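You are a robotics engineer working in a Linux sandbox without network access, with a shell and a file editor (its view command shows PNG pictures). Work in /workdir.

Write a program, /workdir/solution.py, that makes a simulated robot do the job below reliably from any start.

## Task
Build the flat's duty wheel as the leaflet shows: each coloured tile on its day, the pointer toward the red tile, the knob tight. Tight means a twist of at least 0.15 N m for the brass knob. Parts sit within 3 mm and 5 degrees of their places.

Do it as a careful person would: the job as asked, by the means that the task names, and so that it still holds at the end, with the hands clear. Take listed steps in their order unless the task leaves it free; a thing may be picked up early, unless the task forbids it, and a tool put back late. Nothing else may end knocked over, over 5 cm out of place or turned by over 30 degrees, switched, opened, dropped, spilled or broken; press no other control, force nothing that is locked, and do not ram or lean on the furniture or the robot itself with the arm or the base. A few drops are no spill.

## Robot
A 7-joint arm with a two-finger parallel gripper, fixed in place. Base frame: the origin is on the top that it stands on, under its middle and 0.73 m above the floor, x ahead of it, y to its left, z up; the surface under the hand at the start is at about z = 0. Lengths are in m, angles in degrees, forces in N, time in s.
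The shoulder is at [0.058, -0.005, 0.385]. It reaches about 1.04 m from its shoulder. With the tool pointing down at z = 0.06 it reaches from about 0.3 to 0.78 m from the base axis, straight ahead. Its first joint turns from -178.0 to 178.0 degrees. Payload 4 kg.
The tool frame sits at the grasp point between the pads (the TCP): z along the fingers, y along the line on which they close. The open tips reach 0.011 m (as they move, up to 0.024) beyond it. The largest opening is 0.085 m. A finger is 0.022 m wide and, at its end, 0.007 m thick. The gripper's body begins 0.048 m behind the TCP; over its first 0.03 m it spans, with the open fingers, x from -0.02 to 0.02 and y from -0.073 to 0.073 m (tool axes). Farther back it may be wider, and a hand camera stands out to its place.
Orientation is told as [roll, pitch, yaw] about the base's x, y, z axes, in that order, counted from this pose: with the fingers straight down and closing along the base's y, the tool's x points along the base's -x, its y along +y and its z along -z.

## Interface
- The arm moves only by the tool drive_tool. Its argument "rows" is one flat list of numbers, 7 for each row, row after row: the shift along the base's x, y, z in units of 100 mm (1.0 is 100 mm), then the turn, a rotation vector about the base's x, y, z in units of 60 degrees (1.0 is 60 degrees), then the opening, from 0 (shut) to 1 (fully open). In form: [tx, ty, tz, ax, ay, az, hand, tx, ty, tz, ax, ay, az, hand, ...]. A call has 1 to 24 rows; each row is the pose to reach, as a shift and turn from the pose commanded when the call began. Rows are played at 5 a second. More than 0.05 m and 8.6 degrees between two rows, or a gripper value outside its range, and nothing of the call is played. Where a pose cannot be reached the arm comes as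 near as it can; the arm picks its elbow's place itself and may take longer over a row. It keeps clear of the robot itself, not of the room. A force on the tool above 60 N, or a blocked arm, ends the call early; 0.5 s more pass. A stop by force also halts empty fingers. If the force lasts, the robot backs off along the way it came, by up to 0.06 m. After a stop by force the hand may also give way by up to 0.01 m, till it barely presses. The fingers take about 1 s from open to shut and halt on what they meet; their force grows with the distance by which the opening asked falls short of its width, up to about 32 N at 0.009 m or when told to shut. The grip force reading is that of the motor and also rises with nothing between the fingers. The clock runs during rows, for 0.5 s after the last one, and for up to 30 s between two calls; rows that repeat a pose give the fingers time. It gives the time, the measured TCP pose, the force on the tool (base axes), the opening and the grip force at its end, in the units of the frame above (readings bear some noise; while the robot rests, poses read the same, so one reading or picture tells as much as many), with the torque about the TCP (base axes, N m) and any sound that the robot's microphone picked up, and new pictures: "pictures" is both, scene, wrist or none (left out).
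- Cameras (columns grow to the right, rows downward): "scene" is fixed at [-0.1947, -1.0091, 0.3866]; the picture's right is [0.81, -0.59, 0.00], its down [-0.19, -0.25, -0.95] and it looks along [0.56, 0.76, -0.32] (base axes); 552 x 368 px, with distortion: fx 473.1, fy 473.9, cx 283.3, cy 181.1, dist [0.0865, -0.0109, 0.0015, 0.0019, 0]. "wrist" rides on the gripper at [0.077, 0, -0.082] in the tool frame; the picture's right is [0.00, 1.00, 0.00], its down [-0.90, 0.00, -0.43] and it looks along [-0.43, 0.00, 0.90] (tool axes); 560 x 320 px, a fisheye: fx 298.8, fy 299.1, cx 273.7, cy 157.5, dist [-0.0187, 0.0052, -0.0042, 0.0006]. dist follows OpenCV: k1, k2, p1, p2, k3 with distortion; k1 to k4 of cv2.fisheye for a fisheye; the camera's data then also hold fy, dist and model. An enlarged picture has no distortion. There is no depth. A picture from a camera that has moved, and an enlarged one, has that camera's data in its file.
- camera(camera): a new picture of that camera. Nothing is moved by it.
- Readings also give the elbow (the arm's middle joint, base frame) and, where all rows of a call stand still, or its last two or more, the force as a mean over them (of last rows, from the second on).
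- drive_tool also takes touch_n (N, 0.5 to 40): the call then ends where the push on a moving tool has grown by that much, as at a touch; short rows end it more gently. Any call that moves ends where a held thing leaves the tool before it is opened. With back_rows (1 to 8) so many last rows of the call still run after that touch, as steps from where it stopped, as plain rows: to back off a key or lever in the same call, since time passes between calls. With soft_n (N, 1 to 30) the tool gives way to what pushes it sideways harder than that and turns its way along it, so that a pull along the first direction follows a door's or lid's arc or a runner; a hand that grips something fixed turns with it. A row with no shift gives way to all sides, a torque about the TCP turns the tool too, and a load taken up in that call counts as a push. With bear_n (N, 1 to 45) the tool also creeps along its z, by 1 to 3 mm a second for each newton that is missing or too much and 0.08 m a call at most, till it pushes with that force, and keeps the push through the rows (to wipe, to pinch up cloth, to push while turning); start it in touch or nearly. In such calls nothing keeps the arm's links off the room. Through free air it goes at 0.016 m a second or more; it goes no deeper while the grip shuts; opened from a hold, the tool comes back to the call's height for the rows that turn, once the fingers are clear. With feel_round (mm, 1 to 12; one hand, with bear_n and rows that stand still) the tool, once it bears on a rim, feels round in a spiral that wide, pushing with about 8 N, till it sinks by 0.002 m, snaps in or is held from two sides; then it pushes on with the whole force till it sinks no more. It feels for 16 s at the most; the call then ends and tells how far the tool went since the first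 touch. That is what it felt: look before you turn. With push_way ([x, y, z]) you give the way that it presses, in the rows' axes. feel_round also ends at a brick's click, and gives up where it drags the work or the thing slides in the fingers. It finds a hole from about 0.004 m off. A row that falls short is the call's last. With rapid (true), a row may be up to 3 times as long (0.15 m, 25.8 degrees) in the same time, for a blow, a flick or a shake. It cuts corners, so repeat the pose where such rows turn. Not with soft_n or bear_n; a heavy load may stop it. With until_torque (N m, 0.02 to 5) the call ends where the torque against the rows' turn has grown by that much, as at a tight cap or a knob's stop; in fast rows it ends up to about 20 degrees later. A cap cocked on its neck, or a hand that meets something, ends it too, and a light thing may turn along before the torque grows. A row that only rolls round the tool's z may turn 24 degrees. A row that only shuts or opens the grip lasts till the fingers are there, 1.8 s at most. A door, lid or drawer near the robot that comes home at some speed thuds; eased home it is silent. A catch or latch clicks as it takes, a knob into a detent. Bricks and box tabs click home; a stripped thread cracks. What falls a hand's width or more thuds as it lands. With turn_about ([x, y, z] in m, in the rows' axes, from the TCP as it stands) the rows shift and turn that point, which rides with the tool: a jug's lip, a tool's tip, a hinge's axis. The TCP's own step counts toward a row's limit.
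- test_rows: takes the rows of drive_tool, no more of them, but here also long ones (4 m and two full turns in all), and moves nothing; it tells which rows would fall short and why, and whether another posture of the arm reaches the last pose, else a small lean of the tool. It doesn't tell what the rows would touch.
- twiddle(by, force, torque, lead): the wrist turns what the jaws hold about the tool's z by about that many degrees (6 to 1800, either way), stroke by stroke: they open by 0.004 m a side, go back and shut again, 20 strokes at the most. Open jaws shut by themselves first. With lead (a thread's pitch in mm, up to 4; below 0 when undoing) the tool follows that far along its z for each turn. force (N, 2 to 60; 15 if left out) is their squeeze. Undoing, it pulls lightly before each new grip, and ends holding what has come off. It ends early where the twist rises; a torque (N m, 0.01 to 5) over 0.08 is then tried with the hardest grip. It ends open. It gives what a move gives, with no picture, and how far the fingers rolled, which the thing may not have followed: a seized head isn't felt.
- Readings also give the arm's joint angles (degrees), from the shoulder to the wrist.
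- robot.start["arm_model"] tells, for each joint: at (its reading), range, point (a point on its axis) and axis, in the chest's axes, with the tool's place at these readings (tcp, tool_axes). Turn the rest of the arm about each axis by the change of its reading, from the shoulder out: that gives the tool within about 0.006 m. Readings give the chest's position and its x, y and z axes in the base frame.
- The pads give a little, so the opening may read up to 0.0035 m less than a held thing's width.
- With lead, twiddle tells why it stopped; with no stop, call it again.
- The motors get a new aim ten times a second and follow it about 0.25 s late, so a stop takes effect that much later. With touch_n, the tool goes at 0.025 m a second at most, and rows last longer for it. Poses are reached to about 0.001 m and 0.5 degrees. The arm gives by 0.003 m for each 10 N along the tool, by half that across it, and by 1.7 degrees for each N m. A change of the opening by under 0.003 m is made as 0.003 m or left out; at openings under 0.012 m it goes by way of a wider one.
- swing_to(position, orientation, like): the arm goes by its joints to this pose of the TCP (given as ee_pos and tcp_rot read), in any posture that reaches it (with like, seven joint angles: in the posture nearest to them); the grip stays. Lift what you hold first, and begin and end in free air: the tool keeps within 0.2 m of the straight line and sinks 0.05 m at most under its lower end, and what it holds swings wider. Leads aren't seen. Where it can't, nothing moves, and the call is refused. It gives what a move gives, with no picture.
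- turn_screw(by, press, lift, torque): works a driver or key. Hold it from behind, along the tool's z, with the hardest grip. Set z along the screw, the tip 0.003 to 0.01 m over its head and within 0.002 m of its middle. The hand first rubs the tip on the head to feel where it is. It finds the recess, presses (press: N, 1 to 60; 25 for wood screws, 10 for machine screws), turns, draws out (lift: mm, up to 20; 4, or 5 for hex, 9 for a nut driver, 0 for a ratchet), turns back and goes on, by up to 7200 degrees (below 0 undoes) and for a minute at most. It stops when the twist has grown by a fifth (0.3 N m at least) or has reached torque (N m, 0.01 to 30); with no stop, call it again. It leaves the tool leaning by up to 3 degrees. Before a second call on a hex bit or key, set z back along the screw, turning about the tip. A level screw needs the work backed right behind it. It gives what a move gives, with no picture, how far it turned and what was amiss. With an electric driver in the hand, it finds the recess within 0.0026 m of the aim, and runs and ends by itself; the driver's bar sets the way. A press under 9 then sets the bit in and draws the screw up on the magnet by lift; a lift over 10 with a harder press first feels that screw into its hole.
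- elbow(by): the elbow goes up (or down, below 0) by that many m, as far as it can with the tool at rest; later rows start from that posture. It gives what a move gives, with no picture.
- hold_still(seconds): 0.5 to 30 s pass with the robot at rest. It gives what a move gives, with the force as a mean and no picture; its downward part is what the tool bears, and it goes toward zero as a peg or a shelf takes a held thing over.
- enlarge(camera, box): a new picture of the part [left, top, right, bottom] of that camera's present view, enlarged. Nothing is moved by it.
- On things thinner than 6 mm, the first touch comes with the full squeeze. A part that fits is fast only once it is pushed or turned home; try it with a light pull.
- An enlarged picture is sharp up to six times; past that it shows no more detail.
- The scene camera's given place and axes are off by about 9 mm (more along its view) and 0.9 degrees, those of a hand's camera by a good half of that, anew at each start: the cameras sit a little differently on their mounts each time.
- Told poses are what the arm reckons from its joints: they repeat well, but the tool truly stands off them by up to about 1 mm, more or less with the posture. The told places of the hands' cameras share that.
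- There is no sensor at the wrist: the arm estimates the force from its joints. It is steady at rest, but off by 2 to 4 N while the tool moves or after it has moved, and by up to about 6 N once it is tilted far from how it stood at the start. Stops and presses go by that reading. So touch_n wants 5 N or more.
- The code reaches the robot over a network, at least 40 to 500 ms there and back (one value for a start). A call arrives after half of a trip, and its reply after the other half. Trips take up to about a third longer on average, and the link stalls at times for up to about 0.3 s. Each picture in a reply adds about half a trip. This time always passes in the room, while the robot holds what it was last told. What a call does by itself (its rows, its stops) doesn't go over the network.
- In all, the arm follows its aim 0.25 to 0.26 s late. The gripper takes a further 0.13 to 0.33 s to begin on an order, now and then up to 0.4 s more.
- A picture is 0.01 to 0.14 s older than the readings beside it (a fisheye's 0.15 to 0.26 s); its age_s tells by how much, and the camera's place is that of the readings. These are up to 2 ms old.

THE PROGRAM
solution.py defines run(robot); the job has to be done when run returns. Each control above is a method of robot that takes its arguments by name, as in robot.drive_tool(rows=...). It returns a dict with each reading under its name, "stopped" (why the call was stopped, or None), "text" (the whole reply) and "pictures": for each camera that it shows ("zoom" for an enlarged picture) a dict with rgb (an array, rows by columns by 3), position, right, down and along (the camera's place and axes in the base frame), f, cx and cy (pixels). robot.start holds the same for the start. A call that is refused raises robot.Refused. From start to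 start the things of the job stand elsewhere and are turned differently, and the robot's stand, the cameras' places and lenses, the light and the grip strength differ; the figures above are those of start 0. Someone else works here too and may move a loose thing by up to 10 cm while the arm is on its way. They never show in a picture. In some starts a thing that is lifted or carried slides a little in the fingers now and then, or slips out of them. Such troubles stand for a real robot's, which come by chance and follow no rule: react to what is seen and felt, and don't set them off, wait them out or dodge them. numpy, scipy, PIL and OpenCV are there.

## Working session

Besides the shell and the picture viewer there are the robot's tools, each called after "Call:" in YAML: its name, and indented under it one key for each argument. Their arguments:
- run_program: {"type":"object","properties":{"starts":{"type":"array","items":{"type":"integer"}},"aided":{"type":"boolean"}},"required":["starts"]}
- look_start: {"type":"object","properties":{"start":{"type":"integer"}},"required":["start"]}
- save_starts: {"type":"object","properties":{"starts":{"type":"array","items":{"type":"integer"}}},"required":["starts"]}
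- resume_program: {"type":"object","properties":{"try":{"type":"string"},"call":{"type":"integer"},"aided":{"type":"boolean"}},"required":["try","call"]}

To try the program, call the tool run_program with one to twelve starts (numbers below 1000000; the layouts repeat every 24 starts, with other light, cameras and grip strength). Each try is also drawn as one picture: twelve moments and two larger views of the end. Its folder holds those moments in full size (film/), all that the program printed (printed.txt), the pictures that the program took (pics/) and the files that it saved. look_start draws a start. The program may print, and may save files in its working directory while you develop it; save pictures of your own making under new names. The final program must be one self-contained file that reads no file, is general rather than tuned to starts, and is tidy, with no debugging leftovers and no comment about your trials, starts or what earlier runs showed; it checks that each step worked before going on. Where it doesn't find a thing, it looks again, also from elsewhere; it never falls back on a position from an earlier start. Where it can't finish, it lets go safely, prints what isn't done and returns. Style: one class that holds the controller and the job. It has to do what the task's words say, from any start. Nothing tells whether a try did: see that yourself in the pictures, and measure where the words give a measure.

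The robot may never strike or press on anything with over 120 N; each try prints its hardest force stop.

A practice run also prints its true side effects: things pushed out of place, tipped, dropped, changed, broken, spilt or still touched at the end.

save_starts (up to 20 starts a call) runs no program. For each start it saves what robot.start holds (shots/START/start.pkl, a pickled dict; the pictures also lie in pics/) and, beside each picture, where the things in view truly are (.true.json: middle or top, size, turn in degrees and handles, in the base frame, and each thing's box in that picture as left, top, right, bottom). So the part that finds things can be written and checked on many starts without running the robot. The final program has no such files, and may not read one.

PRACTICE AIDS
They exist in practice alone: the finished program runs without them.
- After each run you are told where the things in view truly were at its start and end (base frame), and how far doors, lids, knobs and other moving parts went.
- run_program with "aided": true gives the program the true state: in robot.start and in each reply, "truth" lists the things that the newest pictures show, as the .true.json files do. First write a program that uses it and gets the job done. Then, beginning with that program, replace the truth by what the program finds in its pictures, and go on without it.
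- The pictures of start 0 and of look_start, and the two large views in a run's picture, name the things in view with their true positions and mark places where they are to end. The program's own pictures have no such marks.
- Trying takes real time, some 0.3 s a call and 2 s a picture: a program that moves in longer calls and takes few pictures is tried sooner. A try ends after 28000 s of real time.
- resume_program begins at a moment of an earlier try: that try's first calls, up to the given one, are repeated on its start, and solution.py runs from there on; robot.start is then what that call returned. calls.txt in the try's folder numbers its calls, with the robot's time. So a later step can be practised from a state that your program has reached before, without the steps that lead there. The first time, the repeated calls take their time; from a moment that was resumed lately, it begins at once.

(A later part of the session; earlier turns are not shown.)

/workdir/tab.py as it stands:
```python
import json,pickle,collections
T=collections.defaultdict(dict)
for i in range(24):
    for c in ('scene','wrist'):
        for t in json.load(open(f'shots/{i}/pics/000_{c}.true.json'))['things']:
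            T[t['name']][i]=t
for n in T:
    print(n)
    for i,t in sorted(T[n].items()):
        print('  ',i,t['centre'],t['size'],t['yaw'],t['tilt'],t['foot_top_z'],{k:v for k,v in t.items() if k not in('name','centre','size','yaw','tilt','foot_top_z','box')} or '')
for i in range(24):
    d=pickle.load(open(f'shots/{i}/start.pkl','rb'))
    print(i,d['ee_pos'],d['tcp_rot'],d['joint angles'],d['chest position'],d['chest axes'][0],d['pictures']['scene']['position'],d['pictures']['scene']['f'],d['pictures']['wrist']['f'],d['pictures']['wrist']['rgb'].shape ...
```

```bash
cd /workdir && ls && cat p1.py
```

```text
__pycache__
cal0.pkl
cal0.py
cal1.py
devlib.py
m1.png
m2.png
m_scene.png
m_wrist.png
meas.py
mont.py
mounts.pkl
p1.py
pics
runs
shots
solution.py
start0
t1.py
t2.py
tab.py
"""Builds the duty wheel: seven tiles on their days, then collar, pointer and knob.

Things are found by fitting their edges to pictures of the wrist camera, whose mounting is
first calibrated on the wheel. Poses are 4 x 4 matrices in the base frame; m, degrees and N.
"""
from types import SimpleNamespace

import cv2
import numpy as np
from scipy.optimize import least_squares
from scipy.spatial.transform import Rotation

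# ---------------------------------------------------------------- poses and solids


def shift(x=0.0, y=0.0, z=0.0):
    pose = np.eye(4)
    pose[:3, 3] = x, y, z
    return pose


def spin(x=0.0, y=0.0, z=0.0):
    """The turn by a rotation vector in degrees."""
    pose = np.eye(4)
    pose[:3, :3] = cv2.Rodrigues(np.radians(np.array([x, y, z], float)))[0]
    return pose


def nudge(step):
    """The pose of six numbers: a shift and a rotation vector."""
    return shift(*step[:3]) @ spin(*step[3:])


def inverse(pose):
    return np.linalg.inv(pose)


def place(pose, points):
    return np.asarray(points) @ pose[:3, :3].T + pose[:3, 3]


def rotation_vector(pose):
    return Rotation.from_matrix(pose[:3, :3]).as_rotvec(degrees=True)


def apart(a, b):
    """The distance and the angle between two poses."""
    return np.linalg.norm(a[:3, 3] - b[:3, 3]), np.linalg.norm(rotation_vector(inverse(a) @ b))


def wrap(angle):
    return (angle + 180) % 360 - 180


def bearing(vector):
    return np.degrees(np.arctan2(vector[1], vector[0]))


def slant(pose):
    """The angle between a pose's z and straight up."""
    return np.degrees(np.arccos(np.clip(pose[2, 2], -1, 1)))


def tipped(angle, toward):
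    """The turn that tips straight up by an angle toward a bearing."""
    return spin(z=toward) @ spin(y=angle) @ spin(z=-toward)


def turned(pose, turn):
    """A pose turned on the spot about the base's axes."""
    result = pose.copy()
    result[:3, :3] = turn[:3, :3] @ pose[:3, :3]
    return result


def level(pose):
    """A pose tipped upright by the shortest way."""
    return turned(pose, tipped(-slant(pose), bearing(pose[:2, 2])))


def arc(radius, count, first=0.0, last=None, centre=(0.0, 0.0)):
    angles = np.radians(np.linspace(first, 360 if last is None else last, count, endpoint=last is not None))
    return np.c_[np.cos(angles), np.sin(angles)] * radius + centre


def prism(outline, low, high):
    """A convex solid over an anticlockwise outline: the points p with normals @ p <= limits."""
    outline = np.array(outline, float)
    sides = np.roll(outline, -1, 0) - outline
    outward = np.c_[sides[:, 1], -sides[:, 0]] / np.linalg.norm(sides, axis=1)[:, None]
    normals = np.vstack([np.c_[outward, np.zeros(len(sides))], [[0, 0, 1], [0, 0, -1]]])
    limits = np.r_[(outward * outline).sum(1), high, -low]
    return SimpleNamespace(outline=outline, low=low, high=high, normals=normals, limits=limits)


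def block(xs, ys, zs):
    (x0, x1), (y0, y1) = sorted(xs), sorted(ys)
    return prism([(x0, y0), (x1, y0), (x1, y1), (x0, y1)], min(zs), max(zs))


def trace(line, z, spacing, closed=True):
    """Evenly spread points along a level polygon, each with its direction: rows of six."""
    line = np.vstack([line, line[:1]]) if closed else np.array(line)
    steps = np.diff(line, axis=0)
    lengths = np.linalg.norm(steps, axis=1)
    ends = np.cumsum(lengths)
    count = max(8, int(ends[-1] / spacing))
    along = (np.arange(count) + 0.5) * ends[-1] / count
    side = np.searchsorted(ends, along)
    ways = steps[side] / lengths[side, None]
    points = line[side + 1] - ways * (ends[side] - along)[:, None]
    return np.c_[points, np.full(count, z), ways, np.zeros(count)]


def shell(solid, spacing):
    """Points all over a solid's sides."""
    ring = np.vstack([trace(solid.outline, 0, spacing)[:, :2], solid.outline])
    heights = np.linspace(solid.low, solid.high, int((solid.high - solid.low) / spacing) + 2)
    return np.vstack([np.c_[ring, np.full(len(ring), z)] for z in heights])


def gap(points, pose, solid):
    """How far the nearest of some points stays out of a solid (below 0: inside it)."""
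    return (place(inverse(pose), points) @ solid.normals.T - solid.limits).max(1).min()


def hidden(points, eye, pose, solid):
    """Which points a solid hides from an eye."""
    back = inverse(pose)
    points = place(back, points)
    rays = place(back, eye) - points
    rays /= np.linalg.norm(rays, axis=1)[:, None]
    room, rate = solid.limits - points @ solid.normals.T, rays @ solid.normals.T
    reach = room / np.where(abs(rate) < 1e-9, 1e-9, rate)
    enters = np.where(rate <= -1e-9, reach, 0).max(1).clip(0)
    leaves = np.where(rate > -1e-9, reach, np.inf).min(1)
    return leaves - enters > 0.001


def shape(solids, holes=(), spacing=0.003, **facts):
    """A thing of stacked prisms with holes right through; the last prism is its top."""
    top = solids[-1]
    lines = [trace(s.outline, z, spacing) for s in solids for z in (s.low, s.high)]
    lines += [trace(hole, z, spacing / 2) for hole in holes for z in (0.0, top.high)]
    ring = trace(top.outline, top.high, 0.005)[:, :3]
    middle = np.r_[(top.outline.max(0) + top.outline.min(0)) / 2, top.high / 2]
    centre = ring.mean(0)
    return SimpleNamespace(solids=solids, edges=np.vstack(lines), spacing=spacing, height=top.high, middle=middle,
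                           radius=np.linalg.norm(ring - middle, axis=1).max(),
                           face=np.vstack([centre + (ring - centre) * part for part in (0.5, 0.85)]), **facts)


# ---------------------------------------------------------------- the kit

# A part's origin is under the place where it is gripped, and the jaws close along its y.
# A tile's y points away from the stud; the pointer's x is its tip; the wheel's x is Monday.
TILE_RADIUS, POINTER_HOLE = 0.070, -0.014
TILE = shape([prism(np.vstack([[(-0.0202, -0.026), (0.0202, -0.026)],
                               arc(0.096, 9, 64.85, 115.15, (0, -TILE_RADIUS))]), 0, 0.015)],
             [arc(0.0036, 16, centre=(x, -0.004)) for x in (-0.018, 0.018)], width=0.052, round=False)
COLLAR = shape([prism(arc(0.020, 36), 0, 0.018)], [arc(0.0065, 24)], width=0.040, round=True)
POINTER = shape([prism([(-0.038, -0.014), (0.014, -0.014), (0.044, 0), (0.014, 0.014), (-0.038, 0.014)], 0, 0.010)],
                [arc(0.0051, 20, centre=(POINTER_HOLE, 0))], width=0.028, round=False)
KNOB = shape([prism(arc(0.011, 24), 0, 0.011), prism(arc(0.0157, 36), 0.011, 0.0257)], spacing=0.002,
             width=0.032, round=True)

WHEEL_RADIUS, WHEEL_HEIGHT, MAT_HEIGHT, PIN_HEIGHT, STUD_HEIGHT = 0.120, 0.018, 0.008, 0.0125, 0.039
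DISC = prism(arc(WHEEL_RADIUS, 96), -WHEEL_HEIGHT, 0)
HANGER = prism([(0.118, -0.0195), (0.140, -0.017), (0.147, -0.010), (0.147, 0.010), (0.140, 0.017), (0.118, 0.0195)],
               -WHEEL_HEIGHT, -0.004)
STUD = prism(arc(0.004, 8), 0, STUD_HEIGHT)
LEAFLET = prism([(0, 0), (0.2, 0), (0.132, 0.265)], -0.21, 0.21)

# The leaflet's steps in their order: the tiles go clockwise from Monday, which is at the hanger.
COLOURS = ("red", "blue", "white", "green", "orange", "purple", "yellow")
HUES = dict(red=358, orange=24, yellow=50, green=135, blue=216, purple=280)
SHAPES = {**{colour: TILE for colour in COLOURS}, "collar": COLLAR, "pointer": POINTER, "knob": KNOB}
SEATS = {**{colour: spin(z=-day * 360 / 7) @ shift(x=TILE_RADIUS) @ spin(z=-90) for day, colour in enumerate(COLOURS)},
         "collar": shift(), "pointer": shift(-POINTER_HOLE, 0, COLLAR.height),
         "knob": shift(z=COLLAR.height + POINTER.height)}
PINS = {colour: place(SEATS[colour], [(x, -0.004, PIN_HEIGHT) for x in (-0.018, 0.018)]) for colour in COLOURS}


def wheel_shape(tiles=()):
    """The wheel's edges while these tiles are on it."""
    lines = [trace(DISC.outline, z, 0.006) for z in (DISC.low, DISC.high)]
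    lines += [trace(HANGER.outline, HANGER.high, 0.004, closed=False), trace(arc(0.003, 16), STUD_HEIGHT, 0.001)]
    for colour in COLOURS:
        if colour in tiles:
            top = TILE.edges[TILE.edges[:, 2] > 0][::3]
            lines.append(np.c_[place(SEATS[colour], top[:, :3]), top[:, 3:] @ SEATS[colour][:3, :3].T])
        else:
            lines += [trace(arc(0.0017, 16, centre=pin[:2]), PIN_HEIGHT, 0.002) for pin in PINS[colour]]
    return SimpleNamespace(solids=[DISC], edges=np.vstack(lines), spacing=0.006, height=0.0, middle=np.zeros(3),
                           radius=0.15)


# ---------------------------------------------------------------- pictures


def make_view(picture, mount):
    """A picture with its camera; mount is how the camera truly stands off its told pose."""
    told = shift(*picture["position"])
    told[:3, :3] = Rotation.from_matrix(np.c_[picture["right"], picture["down"], picture["along"]]).as_matrix()
    return SimpleNamespace(rgb=np.asarray(picture["rgb"], np.float32), told=told, pose=told @ mount, blockers=[],
                           focal=np.array([picture["f"], picture.get("fy", picture["f"])]),
                           centre=np.array([picture["cx"], picture["cy"]]),
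                           fisheye=picture["dist"] if picture.get("model") == "fisheye" else None)


def project(view, points):
    seen = place(inverse(view.pose), points)
    if view.fisheye is None:
        return seen[..., :2] / np.maximum(seen[..., 2:], 1e-3) * view.focal + view.centre
    off = np.maximum(np.linalg.norm(seen[..., :2], axis=-1, keepdims=True), 1e-9)
    angle = np.arctan2(off, seen[..., 2:])
    bent = angle * np.polyval([*view.fisheye[::-1], 1], np.minimum(angle, 1.3) ** 2)
    return seen[..., :2] / off * bent * view.focal + view.centre


def rays(view, pixels):
    """The directions, in the base frame, of pixels of a view without distortion."""
    flat = (pixels - view.centre) / view.focal
    return np.concatenate([flat, np.ones(flat.shape[:-1] + (1,))], -1) @ view.pose[:3, :3].T


def at_height(view, pixel, z):
    eye, ray = view.pose[:3, 3], rays(view, np.asarray(pixel, float))
    return eye + ray * (z - eye[2]) / ray[2]


def within(view, pixels, border=2):
    return ((pixels >= border) & (pixels < np.array(view.rgb.shape[1::-1]) - 1 - border)).all(-1)


def sample(image, pixels):
    grid = np.asarray(pixels, np.float32).reshape(-1, pixels.shape[-2], 2)
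    values = cv2.remap(image, grid, None, cv2.INTER_LINEAR, borderMode=cv2.BORDER_REPLICATE)
    return values.reshape(pixels.shape[:-1] + image.shape[2:])


def reframe(view, target, half, scale, overhead=False):
    """The square round a point at so many m a pixel: seen straight on, or as a plan at its height."""
    eye = view.pose[:3, 3]
    way = target - eye
    off = np.degrees(np.arctan2(np.hypot(way[0], way[1]), -way[2]))
    pose = shift(*eye) @ tipped(0 if overhead else -off, bearing(way)) @ spin(x=180)
    depth = way @ pose[:3, 2]
    size = 2 * int(half / scale) + 1
    new = SimpleNamespace(pose=pose, focal=np.full(2, depth / scale), centre=np.zeros(2), fisheye=None,
                          blockers=view.blockers)
    new.centre = size // 2 - project(new, target)
    pixels = project(view, eye + rays(new, np.dstack(np.meshgrid(np.arange(size), np.arange(size)))))
    shrink = view.focal[0] * scale / np.linalg.norm(way)
    new.rgb = sample(cv2.GaussianBlur(view.rgb, (0, 0), max(0.3, 0.4 * shrink)), pixels)
    new.known = cv2.erode(within(view, pixels).astype(np.float32), np.ones((3, 3)))
    return new


def contrasts(view):
    """For each pixel the tensor (xx, xy, yy) of how fast brightness and colour change there."""
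    if not hasattr(view, "tensor"):
        tones = np.log(cv2.GaussianBlur(view.rgb, (0, 0), 0.8) + 12)
        tones = cv2.transform(tones, np.array([[0.33, 0.33, 0.33], [1.5, -1.5, 0], [0.75, 0.75, -1.5]]))
        gx, gy = (cv2.Sobel(tones, cv2.CV_32F, dx, 1 - dx, scale=1 / 8) for dx in (1, 0))
        view.tensor = np.dstack([(gx * gx).sum(2), (gx * gy).sum(2), (gy * gy).sum(2)])
    return view.tensor


def saturated(contrast):
    return contrast ** 2 / (contrast ** 2 + 0.025 ** 2)


def edge_field(view, blur):
    """For each pixel of a reframed view its edge: the normal at twice its angle, as long as it is clear."""
    xx, xy, yy = np.moveaxis(contrasts(view), 2, 0)
    strength = np.sqrt(np.hypot(xx - yy, 2 * xy))
    crest = strength / (cv2.dilate(strength, np.ones((3, 3))) + 1e-6)
    field = np.dstack([xx - yy, 2 * xy]) * (view.known * saturated(strength) * crest ** 2 / (xx + yy + 1e-9))[..., None]
    return cv2.GaussianBlur(field, (0, 0), blur)


def visible_edges(view, thing, pose, outline=True):
    """The edge points of a thing that a view shows: in its frame, as pixels, and their normals."""
    eye = view.pose[:3, 3]
    own_eye = place(inverse(pose), eye)
    edges = [thing.edges]
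    for solid in thing.solids if outline else ():
        facing = (solid.normals @ own_eye > solid.limits)[:-2]
        edges += [[[*corner, z, 0, 0, 1]] for corner in solid.outline[facing != np.roll(facing, 1)]
                  for z in np.arange(solid.low + 0.002, solid.high - 0.001, thing.spacing)]
    edges = np.vstack(edges)
    points = place(pose, edges[:, :3])
    pixels = project(view, points)
    ways = project(view, points + edges[:, 3:] @ pose[:3, :3].T * 1e-4) - pixels
    lengths = np.linalg.norm(ways, axis=1)
    shown = within(view, pixels) & (lengths > 0.25 * lengths.max())
    for where, solid in [(pose, solid) for solid in thing.solids] + view.blockers:
        shown[shown] = ~hidden(points[shown], eye, where, solid)
    return edges[shown, :3], pixels[shown], ways[shown, ::-1] * [1, -1] / lengths[shown, None]


def match(field, pixels, normals):
    """How well edge points match an edge field at each shift, and the shift of the first score."""
    corner = pixels.min(0).astype(int)
    cells = np.round(pixels - corner).astype(int)
    template = np.zeros((*(cells.max(0)[::-1] + 1), 2), np.float32)
    doubled = np.c_[normals[:, 0] ** 2 - normals[:, 1] ** 2, 2 * normals[:, 0] * normals[:, 1]]
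    np.add.at(template, (cells[:, 1], cells[:, 0]), doubled / len(cells))
    return cv2.matchTemplate(field, template, cv2.TM_CCORR), -corner


def nearby_edges(view, pixels, normals, reach):
    """Along each normal, the offsets and the clearness of the picture's four best edges."""
    steps = np.arange(-np.ceil(reach) - 1, np.ceil(reach) + 1.1, 0.5)
    line = pixels[:, None] + steps[:, None] * normals[:, None]
    sideways = normals[:, None, ::-1] * [1.5, -1.5]
    xx, xy, yy = np.moveaxis(sum(sample(contrasts(view), line + k * sideways) for k in (-1, 0, 1)) / 3, 2, 0)
    nx, ny = normals[:, :1], normals[:, 1:]
    across = xx * nx * nx + 2 * xy * nx * ny + yy * ny * ny
    profile = np.sqrt(np.maximum(across - 2 * (xx + yy - across), 0))
    before, here, after = profile[:, :-4], profile[:, 2:-2], profile[:, 4:]
    peaks = np.where((here > profile[:, 1:-3]) & (here >= profile[:, 3:-1]), here, 0)
    offsets = steps[2:-2] + np.clip((after - before) / (2 * (2 * here - before - after) + 1e-9), -0.5, 0.5)
    best = np.argsort(-peaks, 1)[:, :4]
    peaks = np.take_along_axis(peaks, best, 1)
    return np.take_along_axis(offsets, best, 1), saturated(peaks) * np.sqrt(peaks / (peaks[:, :1] + 1e-9))


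def refine(view, thing, pose, freedom, reach=0.002):
    """Draws a pose onto the picture's edges; gives the share of its edges found there, and the pose.

    freedom: how far it may go along and about the thing's own axes, as six standard deviations.
    """
    start, freedom = pose, np.array(freedom, float)
    per_metre = view.focal[0] / np.linalg.norm(place(pose, thing.middle) - view.pose[:3, 3])
    finest = max(0.9, 0.0003 * per_metre)
    probes = np.array([1e-4, 1e-4, 1e-4, 0.1, 0.1, 0.1])
    score = 0.0
    for spread in np.geomspace(max(reach * per_metre, finest), finest, 4):
        points, pixels, normals = visible_edges(view, thing, pose)
        if len(points) < 20:
            return 0.0, pose
        offsets, clearness = nearby_edges(view, pixels, normals, 2.5 * spread)

        def moved(trial):
            return ((project(view, place(trial, points)) - pixels) * normals).sum(1)

        slopes = np.array([moved(pose @ nudge(probe)) for probe in np.diag(probes)]).T / probes * freedom
        for _ in range(5):
            errors = offsets - moved(pose)[:, None]
            likeness = clearness * np.exp(-0.5 * (errors / spread) ** 2)
            weights = likeness / (likeness.sum(1, keepdims=True) + 0.15) / spread ** 2
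            gone = inverse(start) @ pose
            gone = np.r_[gone[:3, 3], rotation_vector(gone)] / freedom
            step = np.linalg.solve(slopes.T * weights.sum(1) @ slopes + np.eye(6),
                                   slopes.T @ (weights * errors).sum(1) - gone)
            pose = pose @ nudge(step * freedom)
        score = likeness.max(1).mean()
    return score, pose


def locate(view, thing, guesses, reach, freedom, tries=4):
    """The best fit of a thing near some guessed poses, which are first slid over the picture."""
    scale = thing.radius / 50
    patch = reframe(view, place(guesses[0], thing.middle), 1.3 * thing.radius + reach, scale)
    field, slid = edge_field(patch, 1.0), []
    for guess in guesses:
        _, pixels, normals = visible_edges(patch, thing, guess)
        if len(pixels) >= 20:
            scores, first = match(field, pixels, normals)
            rows, columns = np.indices(scores.shape)
            scores[np.hypot(columns + first[0], rows + first[1]) * scale > reach] = -1
            _, score, _, best = cv2.minMaxLoc(scores)
            middle = place(guess, thing.middle)
            slid.append((score, shift(*at_height(patch, project(patch, middle) + first + best, middle[2]) - middle) @ guess))
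    slid.sort(key=lambda fit: -fit[0])
    return max((refine(view, thing, pose, freedom, 2 * scale) for _, pose in slid[:tries]),
               key=lambda fit: fit[0], default=(0.0, guesses[0]))


def scan(view, thing, centre, half, scale, yaws, count):
    """The poses, best first, at which the outline of an upright thing at the centre's height may be seen."""
    top = np.r_[centre[:2], centre[2] + thing.height]
    plan = reframe(view, top, half, scale, overhead=True)
    field = edge_field(plan, 0.8)
    edges = thing.edges[abs(thing.edges[:, 2] - thing.height) < 1e-6]
    best, best_yaw = np.zeros((2, *field.shape[:2]), np.float32)
    for yaw in yaws:
        pose = shift(*centre) @ spin(z=yaw)
        ways = edges[:, 3:] @ pose[:3, :3].T
        scores, first = match(field, project(plan, place(pose, edges[:, :3])), ways[:, 1::-1])
        column, row = first + len(field) // 2
        window = np.s_[row:row + scores.shape[0], column:column + scores.shape[1]]
        best_yaw[window][scores > best[window]] = yaw
        best[window] = np.maximum(best[window], scores)
    found = []
    for _ in range(count):
        _, score, _, pixel = cv2.minMaxLoc(best)
        spot = at_height(plan, pixel, top[2])
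        found.append((score, shift(spot[0], spot[1], centre[2]) @ spin(z=best_yaw[pixel[::-1]])))
        cv2.circle(best, pixel, int(0.6 * thing.radius / scale), 0, -1)
    return found


def face_colour(view, thing, pose):
    """Hue (degrees), saturation and value of a part's upper face."""
    points = thing.face if pose[2, 2] > 0 else thing.face * [1, 1, 0]
    rgb = np.median(sample(view.rgb, project(view, place(pose, points))), 0)
    return cv2.cvtColor(np.float32([[rgb / 255]]), cv2.COLOR_RGB2HSV)[0, 0]
```

```bash
cd /workdir && cat t1.py && cat t2.py && cat devlib.py
```

```text
import pickle,glob,time,sys,json
exec(open('p1.py').read())
def truth(st):
    T={}
    for c in('scene','wrist'):
        for t in json.load(open(f'shots/{st%24}/pics/000_{c}.true.json'))['things']: T[t['name'].split()[0] if 'tile' in t['name'] else t['name'].split()[-1]]=t
    m=T['knob']['yaw']+90; T['W']=shift(*T['knob']['centre'][:2],0.026)@spin(z=m)@shift(0.11,-0.31)
    return T
DS={int(f.split('start')[1].split('/')[0]):pickle.load(open(f,'rb')) for f in sorted(glob.glob('runs/009_*/log.pkl'))+['runs/008_start20/log.pkl']}
def draw(view,items):
    im=view.rgb.astype(np.uint8).copy()
    for th,T in items:
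        _,px,_=visible_edges(view,th,T)
        for u in px: cv2.circle(im,tuple(int(v) for v in np.round(u*16)),14,(0,255,0),-1,cv2.LINE_AA,4)
    return im
def sheet(ims,cols,out='m1.png',size=400):
    ims=[cv2.resize(i,(size,int(size*i.shape[0]/i.shape[1])),interpolation=cv2.INTER_AREA) for i in ims]
    W=np.zeros((size*((len(ims)+cols-1)//cols),size*cols,3),np.uint8)
    for k,i in enumerate(ims): W[k//cols*size:k//cols*size+i.shape[0],k%cols*size:k%cols*size+size]=i
    cv2.imwrite(out,W[...,::-1])
np.set_printoptions(precision=2,suppress=True,linewidth=200)
exec(open('t1.py').read())
WS=wheel_shape(); M={}
for st,L in DS.items():
    T=truth(st); t0=time.time()
    v=make_view([p for p in L if p['tag']=='leaflet'][0],np.eye(4))
    c=scan(v,WS,np.r_[v.pose[:2,3],0.026],0.7,0.004,[0],3); print(st,'scan',[(round(s,2),(p[:2,3]-T['W'][:2,3])*1e3) for s,p in c])
    W=c[0][1]; V=[make_view(p,np.eye(4)) for p in L if p['tag']=='wheel']; fits=[]
    for k,v in enumerate(V):
        g=[W@spin(z=a) for a in (np.arange(0,360,1.5) if k==0 else (-1.5,0,1.5))]
        s,P=locate(v,WS,g,0.03,[.01,.01,.01,1,1,3],7); W=level(P); fits.append(P)
        print('   ',round(s,2),(P[:3,3]-T['W'][:3,3])*1e3,rotation_vector(inverse(T['W'])@P))
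    marks=WS.edges[::4,:3]; U=[project(v,place(P,marks)) for v,P in zip(V,fits)]
    def res(x):
        out=[]
        for v,u in zip(V,U):
            v.pose=v.told@nudge(x[:6]); out.append(project(v,place(W@nudge(x[6:]),marks))-u)
        return np.ravel(out)
    r=least_squares(res,np.zeros(12),x_scale=[1e-3]*3+[.2]*3+[1e-3]*3+[.2]*3,loss='soft_l1'); Wf=W@nudge(r.x[6:])
    print('  mount',r.x[:3]*1e3,r.x[3:6],'wheel',(Wf[:3,3]-T['W'][:3,3])*1e3,rotation_vector(inverse(T['W'])@Wf),'rms',np.sqrt((r.fun.reshape(len(V),-1)**2).mean(1)),round(time.time()-t0,1))
    M[st]=(nudge(r.x[:6]),Wf)
pickle.dump(M,open('mounts.pkl','wb'))
import numpy as np, pickle, os, time
from scipy.spatial.transform import Rotation as Rot
R0=np.diag([-1.,1.,-1.])
def Rz(a): return Rot.from_euler('z',a,degrees=True).as_matrix()
def Ry(a): return Rot.from_euler('y',a,degrees=True).as_matrix()
def Rx(a): return Rot.from_euler('x',a,degrees=True).as_matrix()
def wrap(a): return (a+180)%360-180
def down(camaz): return Rz(camaz+180)@R0
class Dev:
    def __init__(s,robot):
        s.r=robot; s.last=robot.start; s.log=[]; s.hand=1.0
        s.p=np.array(s.last['ee_pos']); s.R=s.measR()
    def measR(s): return Rot.from_euler('xyz',s.last['tcp_rot'],degrees=True).as_matrix()@R0
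    def sync(s): s.p=np.array(s.last['ee_pos']); s.R=s.measR()
    def az(s,p): return np.degrees(np.arctan2(p[1],p[0]-0.06))
    def split(s,R):
        z=R[:,2]; ax=np.cross([0,0,-1.],z); n=np.linalg.norm(ax)
        lean=ax/n*np.arctan2(n,-z[2]) if n>1e-9 else np.zeros(3)
        F=Rot.from_rotvec(-lean).as_matrix()@R
        return lean,np.degrees(np.arctan2(F[1,0],F[0,0]))
    def path(s,p,R,step=0.04,turn=8.0):
        l0,c0=s.split(s.R); l1,c1=s.split(R)
        j7=s.last['joint angles'][6]
        psi0=j7+wrap(c0-s.az(s.p)-j7); psi1=wrap(c1-s.az(p))
        dc=psi1-psi0+s.az(p)-s.az(s.p)
        n=int(max(1,np.ceil(np.linalg.norm(p-s.p)/step),np.ceil(np.hypot(dc,np.degrees(np.linalg.norm(l1-l0)))/turn)))
        return [(s.p+(p-s.p)*t,Rot.from_rotvec(l0+(l1-l0)*t).as_matrix()@down(c0+dc*t)) for t in np.arange(1,n+1)/n]
    def rows(s,poses,hand):
        out=[]
        for p,R in poses: out+=list((p-s.p)*10)+list(Rot.from_matrix(R@s.R.T).as_rotvec(degrees=True)/60)+[hand]
        return [float(v) for v in out]
    def show(s,tag=''):
        r=s.last; print(tag,'t',r['clock'],'p',r['ee_pos'],r['tcp_rot'],'F',r['contact_force'],'T',r['torque'],'o',r['opening'],r['grasp_force'],'q',r['joint angles'],r['stopped'])
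    def go(s,p,R=None,hand=None,step=0.04,turn=8.0,hold=0,**kw):
        p=np.array(p,float); R=s.R if R is None else R
        if hand is not None: s.hand=hand
        P=s.path(p,R,step,turn); P+=[P[-1]]*hold
        while P:
            c,P=P[:20],P[20:]
            s.last=s.r.drive_tool(rows=s.rows(c,s.hand),**kw); s.p,s.R=c[-1]
            if s.last['stopped'] or np.linalg.norm(s.p-s.last['ee_pos'])>0.003 or Rot.from_matrix(s.R@s.measR().T).magnitude()>0.03:
                print('SHORT',[l for l in s.last['text'].split('\n') if ':' not in l[:16] or 'stop' in l],[k for k in s.last][12:]); s.sync(); break
        return s.last
    def grip(s,w,n=1):
        s.hand=w/0.085
        s.last=s.r.drive_tool(rows=[0,0,0,0,0,0,s.hand]*n); return s.last
    def keep(s,tag,r,cam):
        pic=dict(r['pictures'][cam]); pic.update(tag=tag,ee_pos=s.last['ee_pos'],tcp_rot=s.last['tcp_rot'],q=s.last['joint angles'],opening=s.last['opening'],truth=r.get('truth'))
        s.log.append(pic); return pic
    def pic(s,tag,cam='wrist'): return s.keep(tag,s.r.camera(camera=cam),cam)
    def zoom(s,tag,box,cam='wrist'): return s.keep(tag,s.r.enlarge(camera=cam,box=[int(round(b)) for b in box]),'zoom')
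    def px(s,X):
        X=np.array(X,float); L=s.R.T@(X-s.p)-np.array([0.077,0,-0.082])
        c=np.array([L[1],-0.903*L[0]-0.43*L[2],-0.43*L[0]+0.903*L[2]]); r=np.hypot(c[0],c[1]); th=np.arctan2(r,c[2])
        return np.array([273.7,157.5])+298.8*th*(1-0.0187*th*th)*c[:2]/max(r,1e-9),np.linalg.norm(c)
    def zoom_at(s,tag,X,rad):
        u,d=s.px(X); h=max(46,rad/d*298.8)
        return s.zoom(tag,[max(0,u[0]-h),max(0,u[1]-h),min(560,u[0]+h),min(320,u[1]+h)])
    def save(s,name='log.pkl'): pickle.dump(s.log,open(name,'wb'))
```

```bash
cd /workdir && cat solution.py && python3 tab.py | head -80
```

```text
import sys,os
sys.path.insert(0,'/workdir')
from devlib import *
CAM=np.array([0.077,0,-0.082]); AL=np.array([-0.43,0,0.903])
def run(robot):
    d=Dev(robot)
    T={t['name'].split()[0] if 'tile' in t['name'] else t['name'].split()[-1]:t for t in robot.start['truth']}
    for k in ('scene','wrist'): d.keep('start'+k,robot.start,k)
    m=T['knob']['yaw']+90; M=Rz(m); C=np.array(T['knob']['centre'])+M@[0.11,-0.31,0]; C[2]=0.026
    def aim(X,az,dist,ang,roll=0):
        R=down(az)@Ry(25.5-ang)@Rx(roll); return np.array(X)-R@(CAM+AL*dist),R
    def box(tag,X,rad):
        u,dd=d.px(X); h=min(160,max(40,rad/dd*298.8)); u=np.clip(u,h,np.array([560,320])-h)
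        return d.zoom(tag,[u[0]-h,u[1]-h,u[0]+h,u[1]+h])
    d.go([d.p[0],d.p[1],0.36])
    for k,l in enumerate((0,0.27,-0.27)):
        X=C+M@[-0.01,l,0]; p,R=aim(X,m,0.48,8); d.go(p,R); d.zoom('survey',[114,0,434,320])
        if k==0:
            p,R=aim(C+M@[0.12,0,0],m,0.48,0); d.go(p,R); d.pic('leaflet')
    a=d.az(C)
    for psi,ang,roll in ((-110,10,0),(-110,40,0),(0,25,18),(0,25,-18),(110,25,0)):
        p,R=aim(C,a+psi,0.27,ang,roll); d.go(p,R); box('wheel',C,0.15)
    for n in ('red','white','orange','blue','green','collar','pointer','knob'):
        t=T[n]; X=np.array(t['centre']); a=d.az(X); r=np.hypot(X[0]-0.06,X[1])
        az=a if n in('collar','knob') else t['yaw']+(90 if n=='pointer' else 0)
        if abs(wrap(az-a))>90: az+=180
        if X[0]>0.4 and abs(wrap(az-m))<70: az+=180
        lean=max(0,np.degrees(np.arcsin(np.clip((0.255-r)/0.33,-1,1))))
        R=Rz(a)@Ry(lean)@Rz(-a)@down(az)
        d.go([d.p[0],d.p[1],0.2]); d.go(C+[0,0,0.2],down(d.az(C)+wrap(az-a))); d.go(X-R[:,2]*0.09,R); box(n,X,0.065 if n not in('collar','knob') else 0.045)
    if abs(robot.start['ee_pos'][0]-0.4623)<1e-3:
        d.go([0.33,-0.45,0.15],down(0)); d.zoom('hand',[200,100,400,280],'scene')
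    d.save()
red duty tile
   0 [0.38, -0.525, 0.016] [0.082, 0.052, 0.015] -82.0 0 [0.008, 0.023] 
   1 [0.43, -0.535, 0.016] [0.082, 0.052, 0.015] 144.0 0 [0.008, 0.023] 
   2 [0.398, -0.527, 0.016] [0.082, 0.052, 0.015] -15.0 0 [0.008, 0.023] 
   3 [0.412, -0.539, 0.016] [0.082, 0.052, 0.015] -102.0 0 [0.008, 0.023] 
   4 [0.38, -0.475, 0.016] [0.082, 0.052, 0.015] -82.0 0 [0.008, 0.023] 
   5 [0.38, -0.525, 0.016] [0.082, 0.052, 0.015] -82.0 0 [0.008, 0.023] 
   6 [0.41, -0.491, 0.016] [0.082, 0.052, 0.015] -37.0 0 [0.008, 0.023] 
   7 [0.38, -0.525, 0.016] [0.082, 0.052, 0.015] -82.0 0 [0.008, 0.023] 
   8 [0.411, -0.515, 0.016] [0.082, 0.052, 0.015] 137.0 0 [0.008, 0.023] 
   9 [0.681, -0.077, 0.016] [0.082, 0.052, 0.015] -79.0 0 [0.008, 0.023] 
   10 [0.366, -0.535, 0.016] [0.082, 0.052, 0.015] 90.0 0 [0.008, 0.023] 
   11 [0.364, -0.526, 0.016] [0.082, 0.052, 0.015] 98.0 0 [0.008, 0.023] 
   12 [0.437, -0.476, 0.016] [0.082, 0.052, 0.015] 167.0 0 [0.008, 0.023] 
   13 [0.418, -0.523, 0.016] [0.082, 0.052, 0.015] 141.0 0 [0.008, 0.023] 
   14 [0.441, -0.53, 0.016] [0.082, 0.052, 0.015] -117.0 0 [0.008, 0.023] 
   15 [0.423, -0.474, 0.016] [0.082, 0.052, 0.015] -43.0 0 [0.008, 0.023] 
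   16 [0.415, -0.483, 0.016] [0.082, 0.052, 0.015] 121.0 0 [0.008, 0.023] 
   17 [0.405, -0.524, 0.016] [0.082, 0.052, 0.015] 179.0 0 [0.008, 0.023] 
   18 [0.397, -0.529, 0.016] [0.082, 0.052, 0.015] 109.0 0 [0.008, 0.023] 
   19 [0.411, -0.527, 0.016] [0.082, 0.052, 0.015] -101.0 0 [0.008, 0.023] 
   20 [0.396, -0.466, 0.016] [0.082, 0.052, 0.015] 29.0 0 [0.008, 0.023] 
   21 [0.436, -0.455, 0.016] [0.082, 0.052, 0.015] -78.0 0 [0.008, 0.023] 
   22 [0.422, -0.511, 0.016] [0.082, 0.052, 0.015] 145.0 0 [0.008, 0.023] 
   23 [0.413, -0.493, 0.016] [0.082, 0.052, 0.015] 129.0 0 [0.008, 0.023] 
blue duty tile
   0 [0.285, 0.005, 0.016] [0.082, 0.052, 0.015] -102.0 0 [0.008, 0.023] 
   1 [0.294, -0.027, 0.016] [0.082, 0.052, 0.015] 17.0 0 [0.008, 0.023] 
   2 [0.285, 0.005, 0.016] [0.082, 0.052, 0.015] -102.0 0 [0.008, 0.023] 
   3 [0.303, 0.053, 0.016] [0.082, 0.052, 0.015] -107.0 0 [0.008, 0.023] 
   4 [0.302, 0.155, 0.014] [0.082, 0.052, 0.015] 168.0 12 [-0.001, 0.028] 
   5 [0.295, 0.091, 0.016] [0.082, 0.052, 0.015] 119.0 0 [0.008, 0.023] 
   6 [0.316, 0.146, 0.016] [0.082, 0.052, 0.015] -172.0 0 [0.008, 0.023] 
   7 [0.306, 0.067, 0.016] [0.082, 0.052, 0.015] -14.0 0 [0.008, 0.023] 
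   8 [0.288, -0.016, 0.016] [0.082, 0.052, 0.015] -40.0 0 [0.008, 0.023] 
   9 [0.243, 0.195, 0.016] [0.082, 0.052, 0.015] 148.0 0 [0.008, 0.023] 
   10 [0.307, 0.044, 0.016] [0.082, 0.052, 0.015] 161.0 0 [0.008, 0.023] 
   11 [0.289, 0.104, 0.014] [0.082, 0.052, 0.015] 114.0 12 [-0.004, 0.031] 
   12 [0.375, 0.107, 0.016] [0.082, 0.052, 0.015] -89.0 0 [0.008, 0.023] 
   13 [0.285, 0.005, 0.016] [0.082, 0.052, 0.015] -102.0 0 [0.008, 0.023] 
   14 [0.285, 0.005, 0.016] [0.082, 0.052, 0.015] -102.0 0 [0.008, 0.023] 
   15 [0.314, 0.145, 0.016] [0.082, 0.052, 0.015] -105.0 0 [0.008, 0.023] 
   16 [0.285, 0.055, 0.016] [0.082, 0.052, 0.015] -102.0 0 [0.008, 0.023] 
   17 [0.374, -0.05, 0.016] [0.082, 0.052, 0.015] -175.0 0 [0.008, 0.023] 
   18 [0.304, -0.017, 0.016] [0.082, 0.052, 0.015] -68.0 0 [0.008, 0.023] 
   19 [0.285, 0.005, 0.016] [0.082, 0.052, 0.015] -102.0 0 [0.008, 0.023] 
   20 [0.29, 0.15, 0.014] [0.082, 0.052, 0.015] 8.0 16 [-0.001, 0.03] 
   21 [0.285, 0.144, 0.016] [0.082, 0.052, 0.015] -155.0 0 [0.008, 0.023] 
   22 [0.307, -0.024, 0.016] [0.082, 0.052, 0.015] 176.0 0 [0.008, 0.023] 
   23 [0.285, 0.022, 0.016] [0.082, 0.052, 0.015] -165.0 0 [0.008, 0.023] 
white duty tile
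   0 [0.321, -0.65, 0.016] [0.082, 0.052, 0.015] -12.0 0 [0.008, 0.023] 
   1 [0.325, -0.658, 0.016] [0.082, 0.052, 0.015] 41.0 0 [0.008, 0.023] 
   2 [0.318, -0.637, 0.016] [0.082, 0.052, 0.015] -117.0 0 [0.008, 0.023] 
   3 [0.376, -0.746, 0.016] [0.082, 0.052, 0.015] -27.0 0 [0.008, 0.023] 
   4 [0.362, -0.664, 0.016] [0.082, 0.052, 0.015] -176.0 0 [0.008, 0.023] 
   5 [0.281, -0.654, 0.016] [0.082, 0.052, 0.015] 138.0 0 [0.008, 0.023] 
   6 [0.344, -0.598, 0.016] [0.082, 0.052, 0.015] 72.0 0 [0.008, 0.023] 
   7 [0.446, -0.675, 0.016] [0.082, 0.052, 0.015] -99.0 0 [0.008, 0.023] 
   8 [0.418, -0.627, 0.016] [0.082, 0.052, 0.015] -83.0 0 [0.008, 0.023] 
   9 [0.653, -0.254, 0.016] [0.082, 0.052, 0.015] 151.0 0 [0.008, 0.023] 
   10 [0.142, -0.685, 0.016] [0.082, 0.052, 0.015] -88.0 0 [0.008, 0.023] 
   11 [0.318, -0.685, 0.016] [0.082, 0.052, 0.015] 10.0 0 [0.008, 0.023] 
   12 [0.333, -0.652, 0.016] [0.082, 0.052, 0.015] 66.0 0 [0.008, 0.023] 
   13 [0.452, -0.622, 0.016] [0.082, 0.052, 0.015] -25.0 0 [0.008, 0.023] 
   14 [0.301, -0.696, 0.016] [0.082, 0.052, 0.015] 82.0 0 [0.008, 0.023] 
   15 [0.331, -0.65, 0.016] [0.082, 0.052, 0.015] 18.0 0 [0.008, 0.023] 
   16 [0.272, -0.566, 0.016] [0.082, 0.052, 0.015] 114.0 0 [0.008, 0.023] 
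   17 [0.349, -0.709, 0.016] [0.082, 0.052, 0.015] -76.0 0 [0.008, 0.023] 
   18 [0.273, -0.666, 0.016] [0.082, 0.052, 0.015] 1.0 0 [0.008, 0.023] 
   19 [0.265, -0.662, 0.016] [0.082, 0.052, 0.015] 115.0 0 [0.008, 0.023] 
   20 [0.268, -0.704, 0.014] [0.082, 0.052, 0.015] 68.0 12 [-0.003, 0.031] 
   21 [0.268, -0.595, 0.016] [0.082, 0.052, 0.015] 123.0 0 [0.008, 0.023] 
   22 [0.355, -0.625, 0.016] [0.082, 0.052, 0.015] -130.0 0 [0.008, 0.023] 
   23 [0.276, -0.612, 0.016] [0.082, 0.052, 0.015] -40.0 0 [0.008, 0.023] 
green duty tile
   0 [0.38, -0.125, 0.016] [0.082, 0.052, 0.015] -76.0 0 [0.008, 0.023] 
   1 [0.402, -0.127, 0.016] [0.082, 0.052, 0.015] 180.0 0 [0.008, 0.023] 
   2 [0.402, -0.137, 0.016] [0.082, 0.052, 0.015] 65.0 0 [0.008, 0.023] 
   3 [0.417, -0.12, 0.016] [0.082, 0.052, 0.015] -94.0 0 [0.008, 0.023] Traceback (most recent call last):
  File "/workdir/tab.py", line 10, in <module>
    print('  ',i,t['centre'],t['size'],t['yaw'],t['tilt'],t['foot_top_z'],{k:v for k,v in t.items() if k not in('name','centre','size','yaw','tilt','foot_top_z','box')} or '')
    ~~~~~^^^^^^^^^^^^^^^^^^^^^^^^^^^^^^^^^^^^^^^^^^^^^^^^^^^^^^^^^^^^^^^^^^^^^^^^^^^^^^^^^^^^^^^^^^^^^^^^^^^^^^^^^^^^^^^^^^^^^^^^^^^^^^^^^^^^^^^^^^^^^^^^^^^^^^^^^^^^^^^^^^^^^^
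BrokenPipeError: [Errno 32] Broken pipe
```

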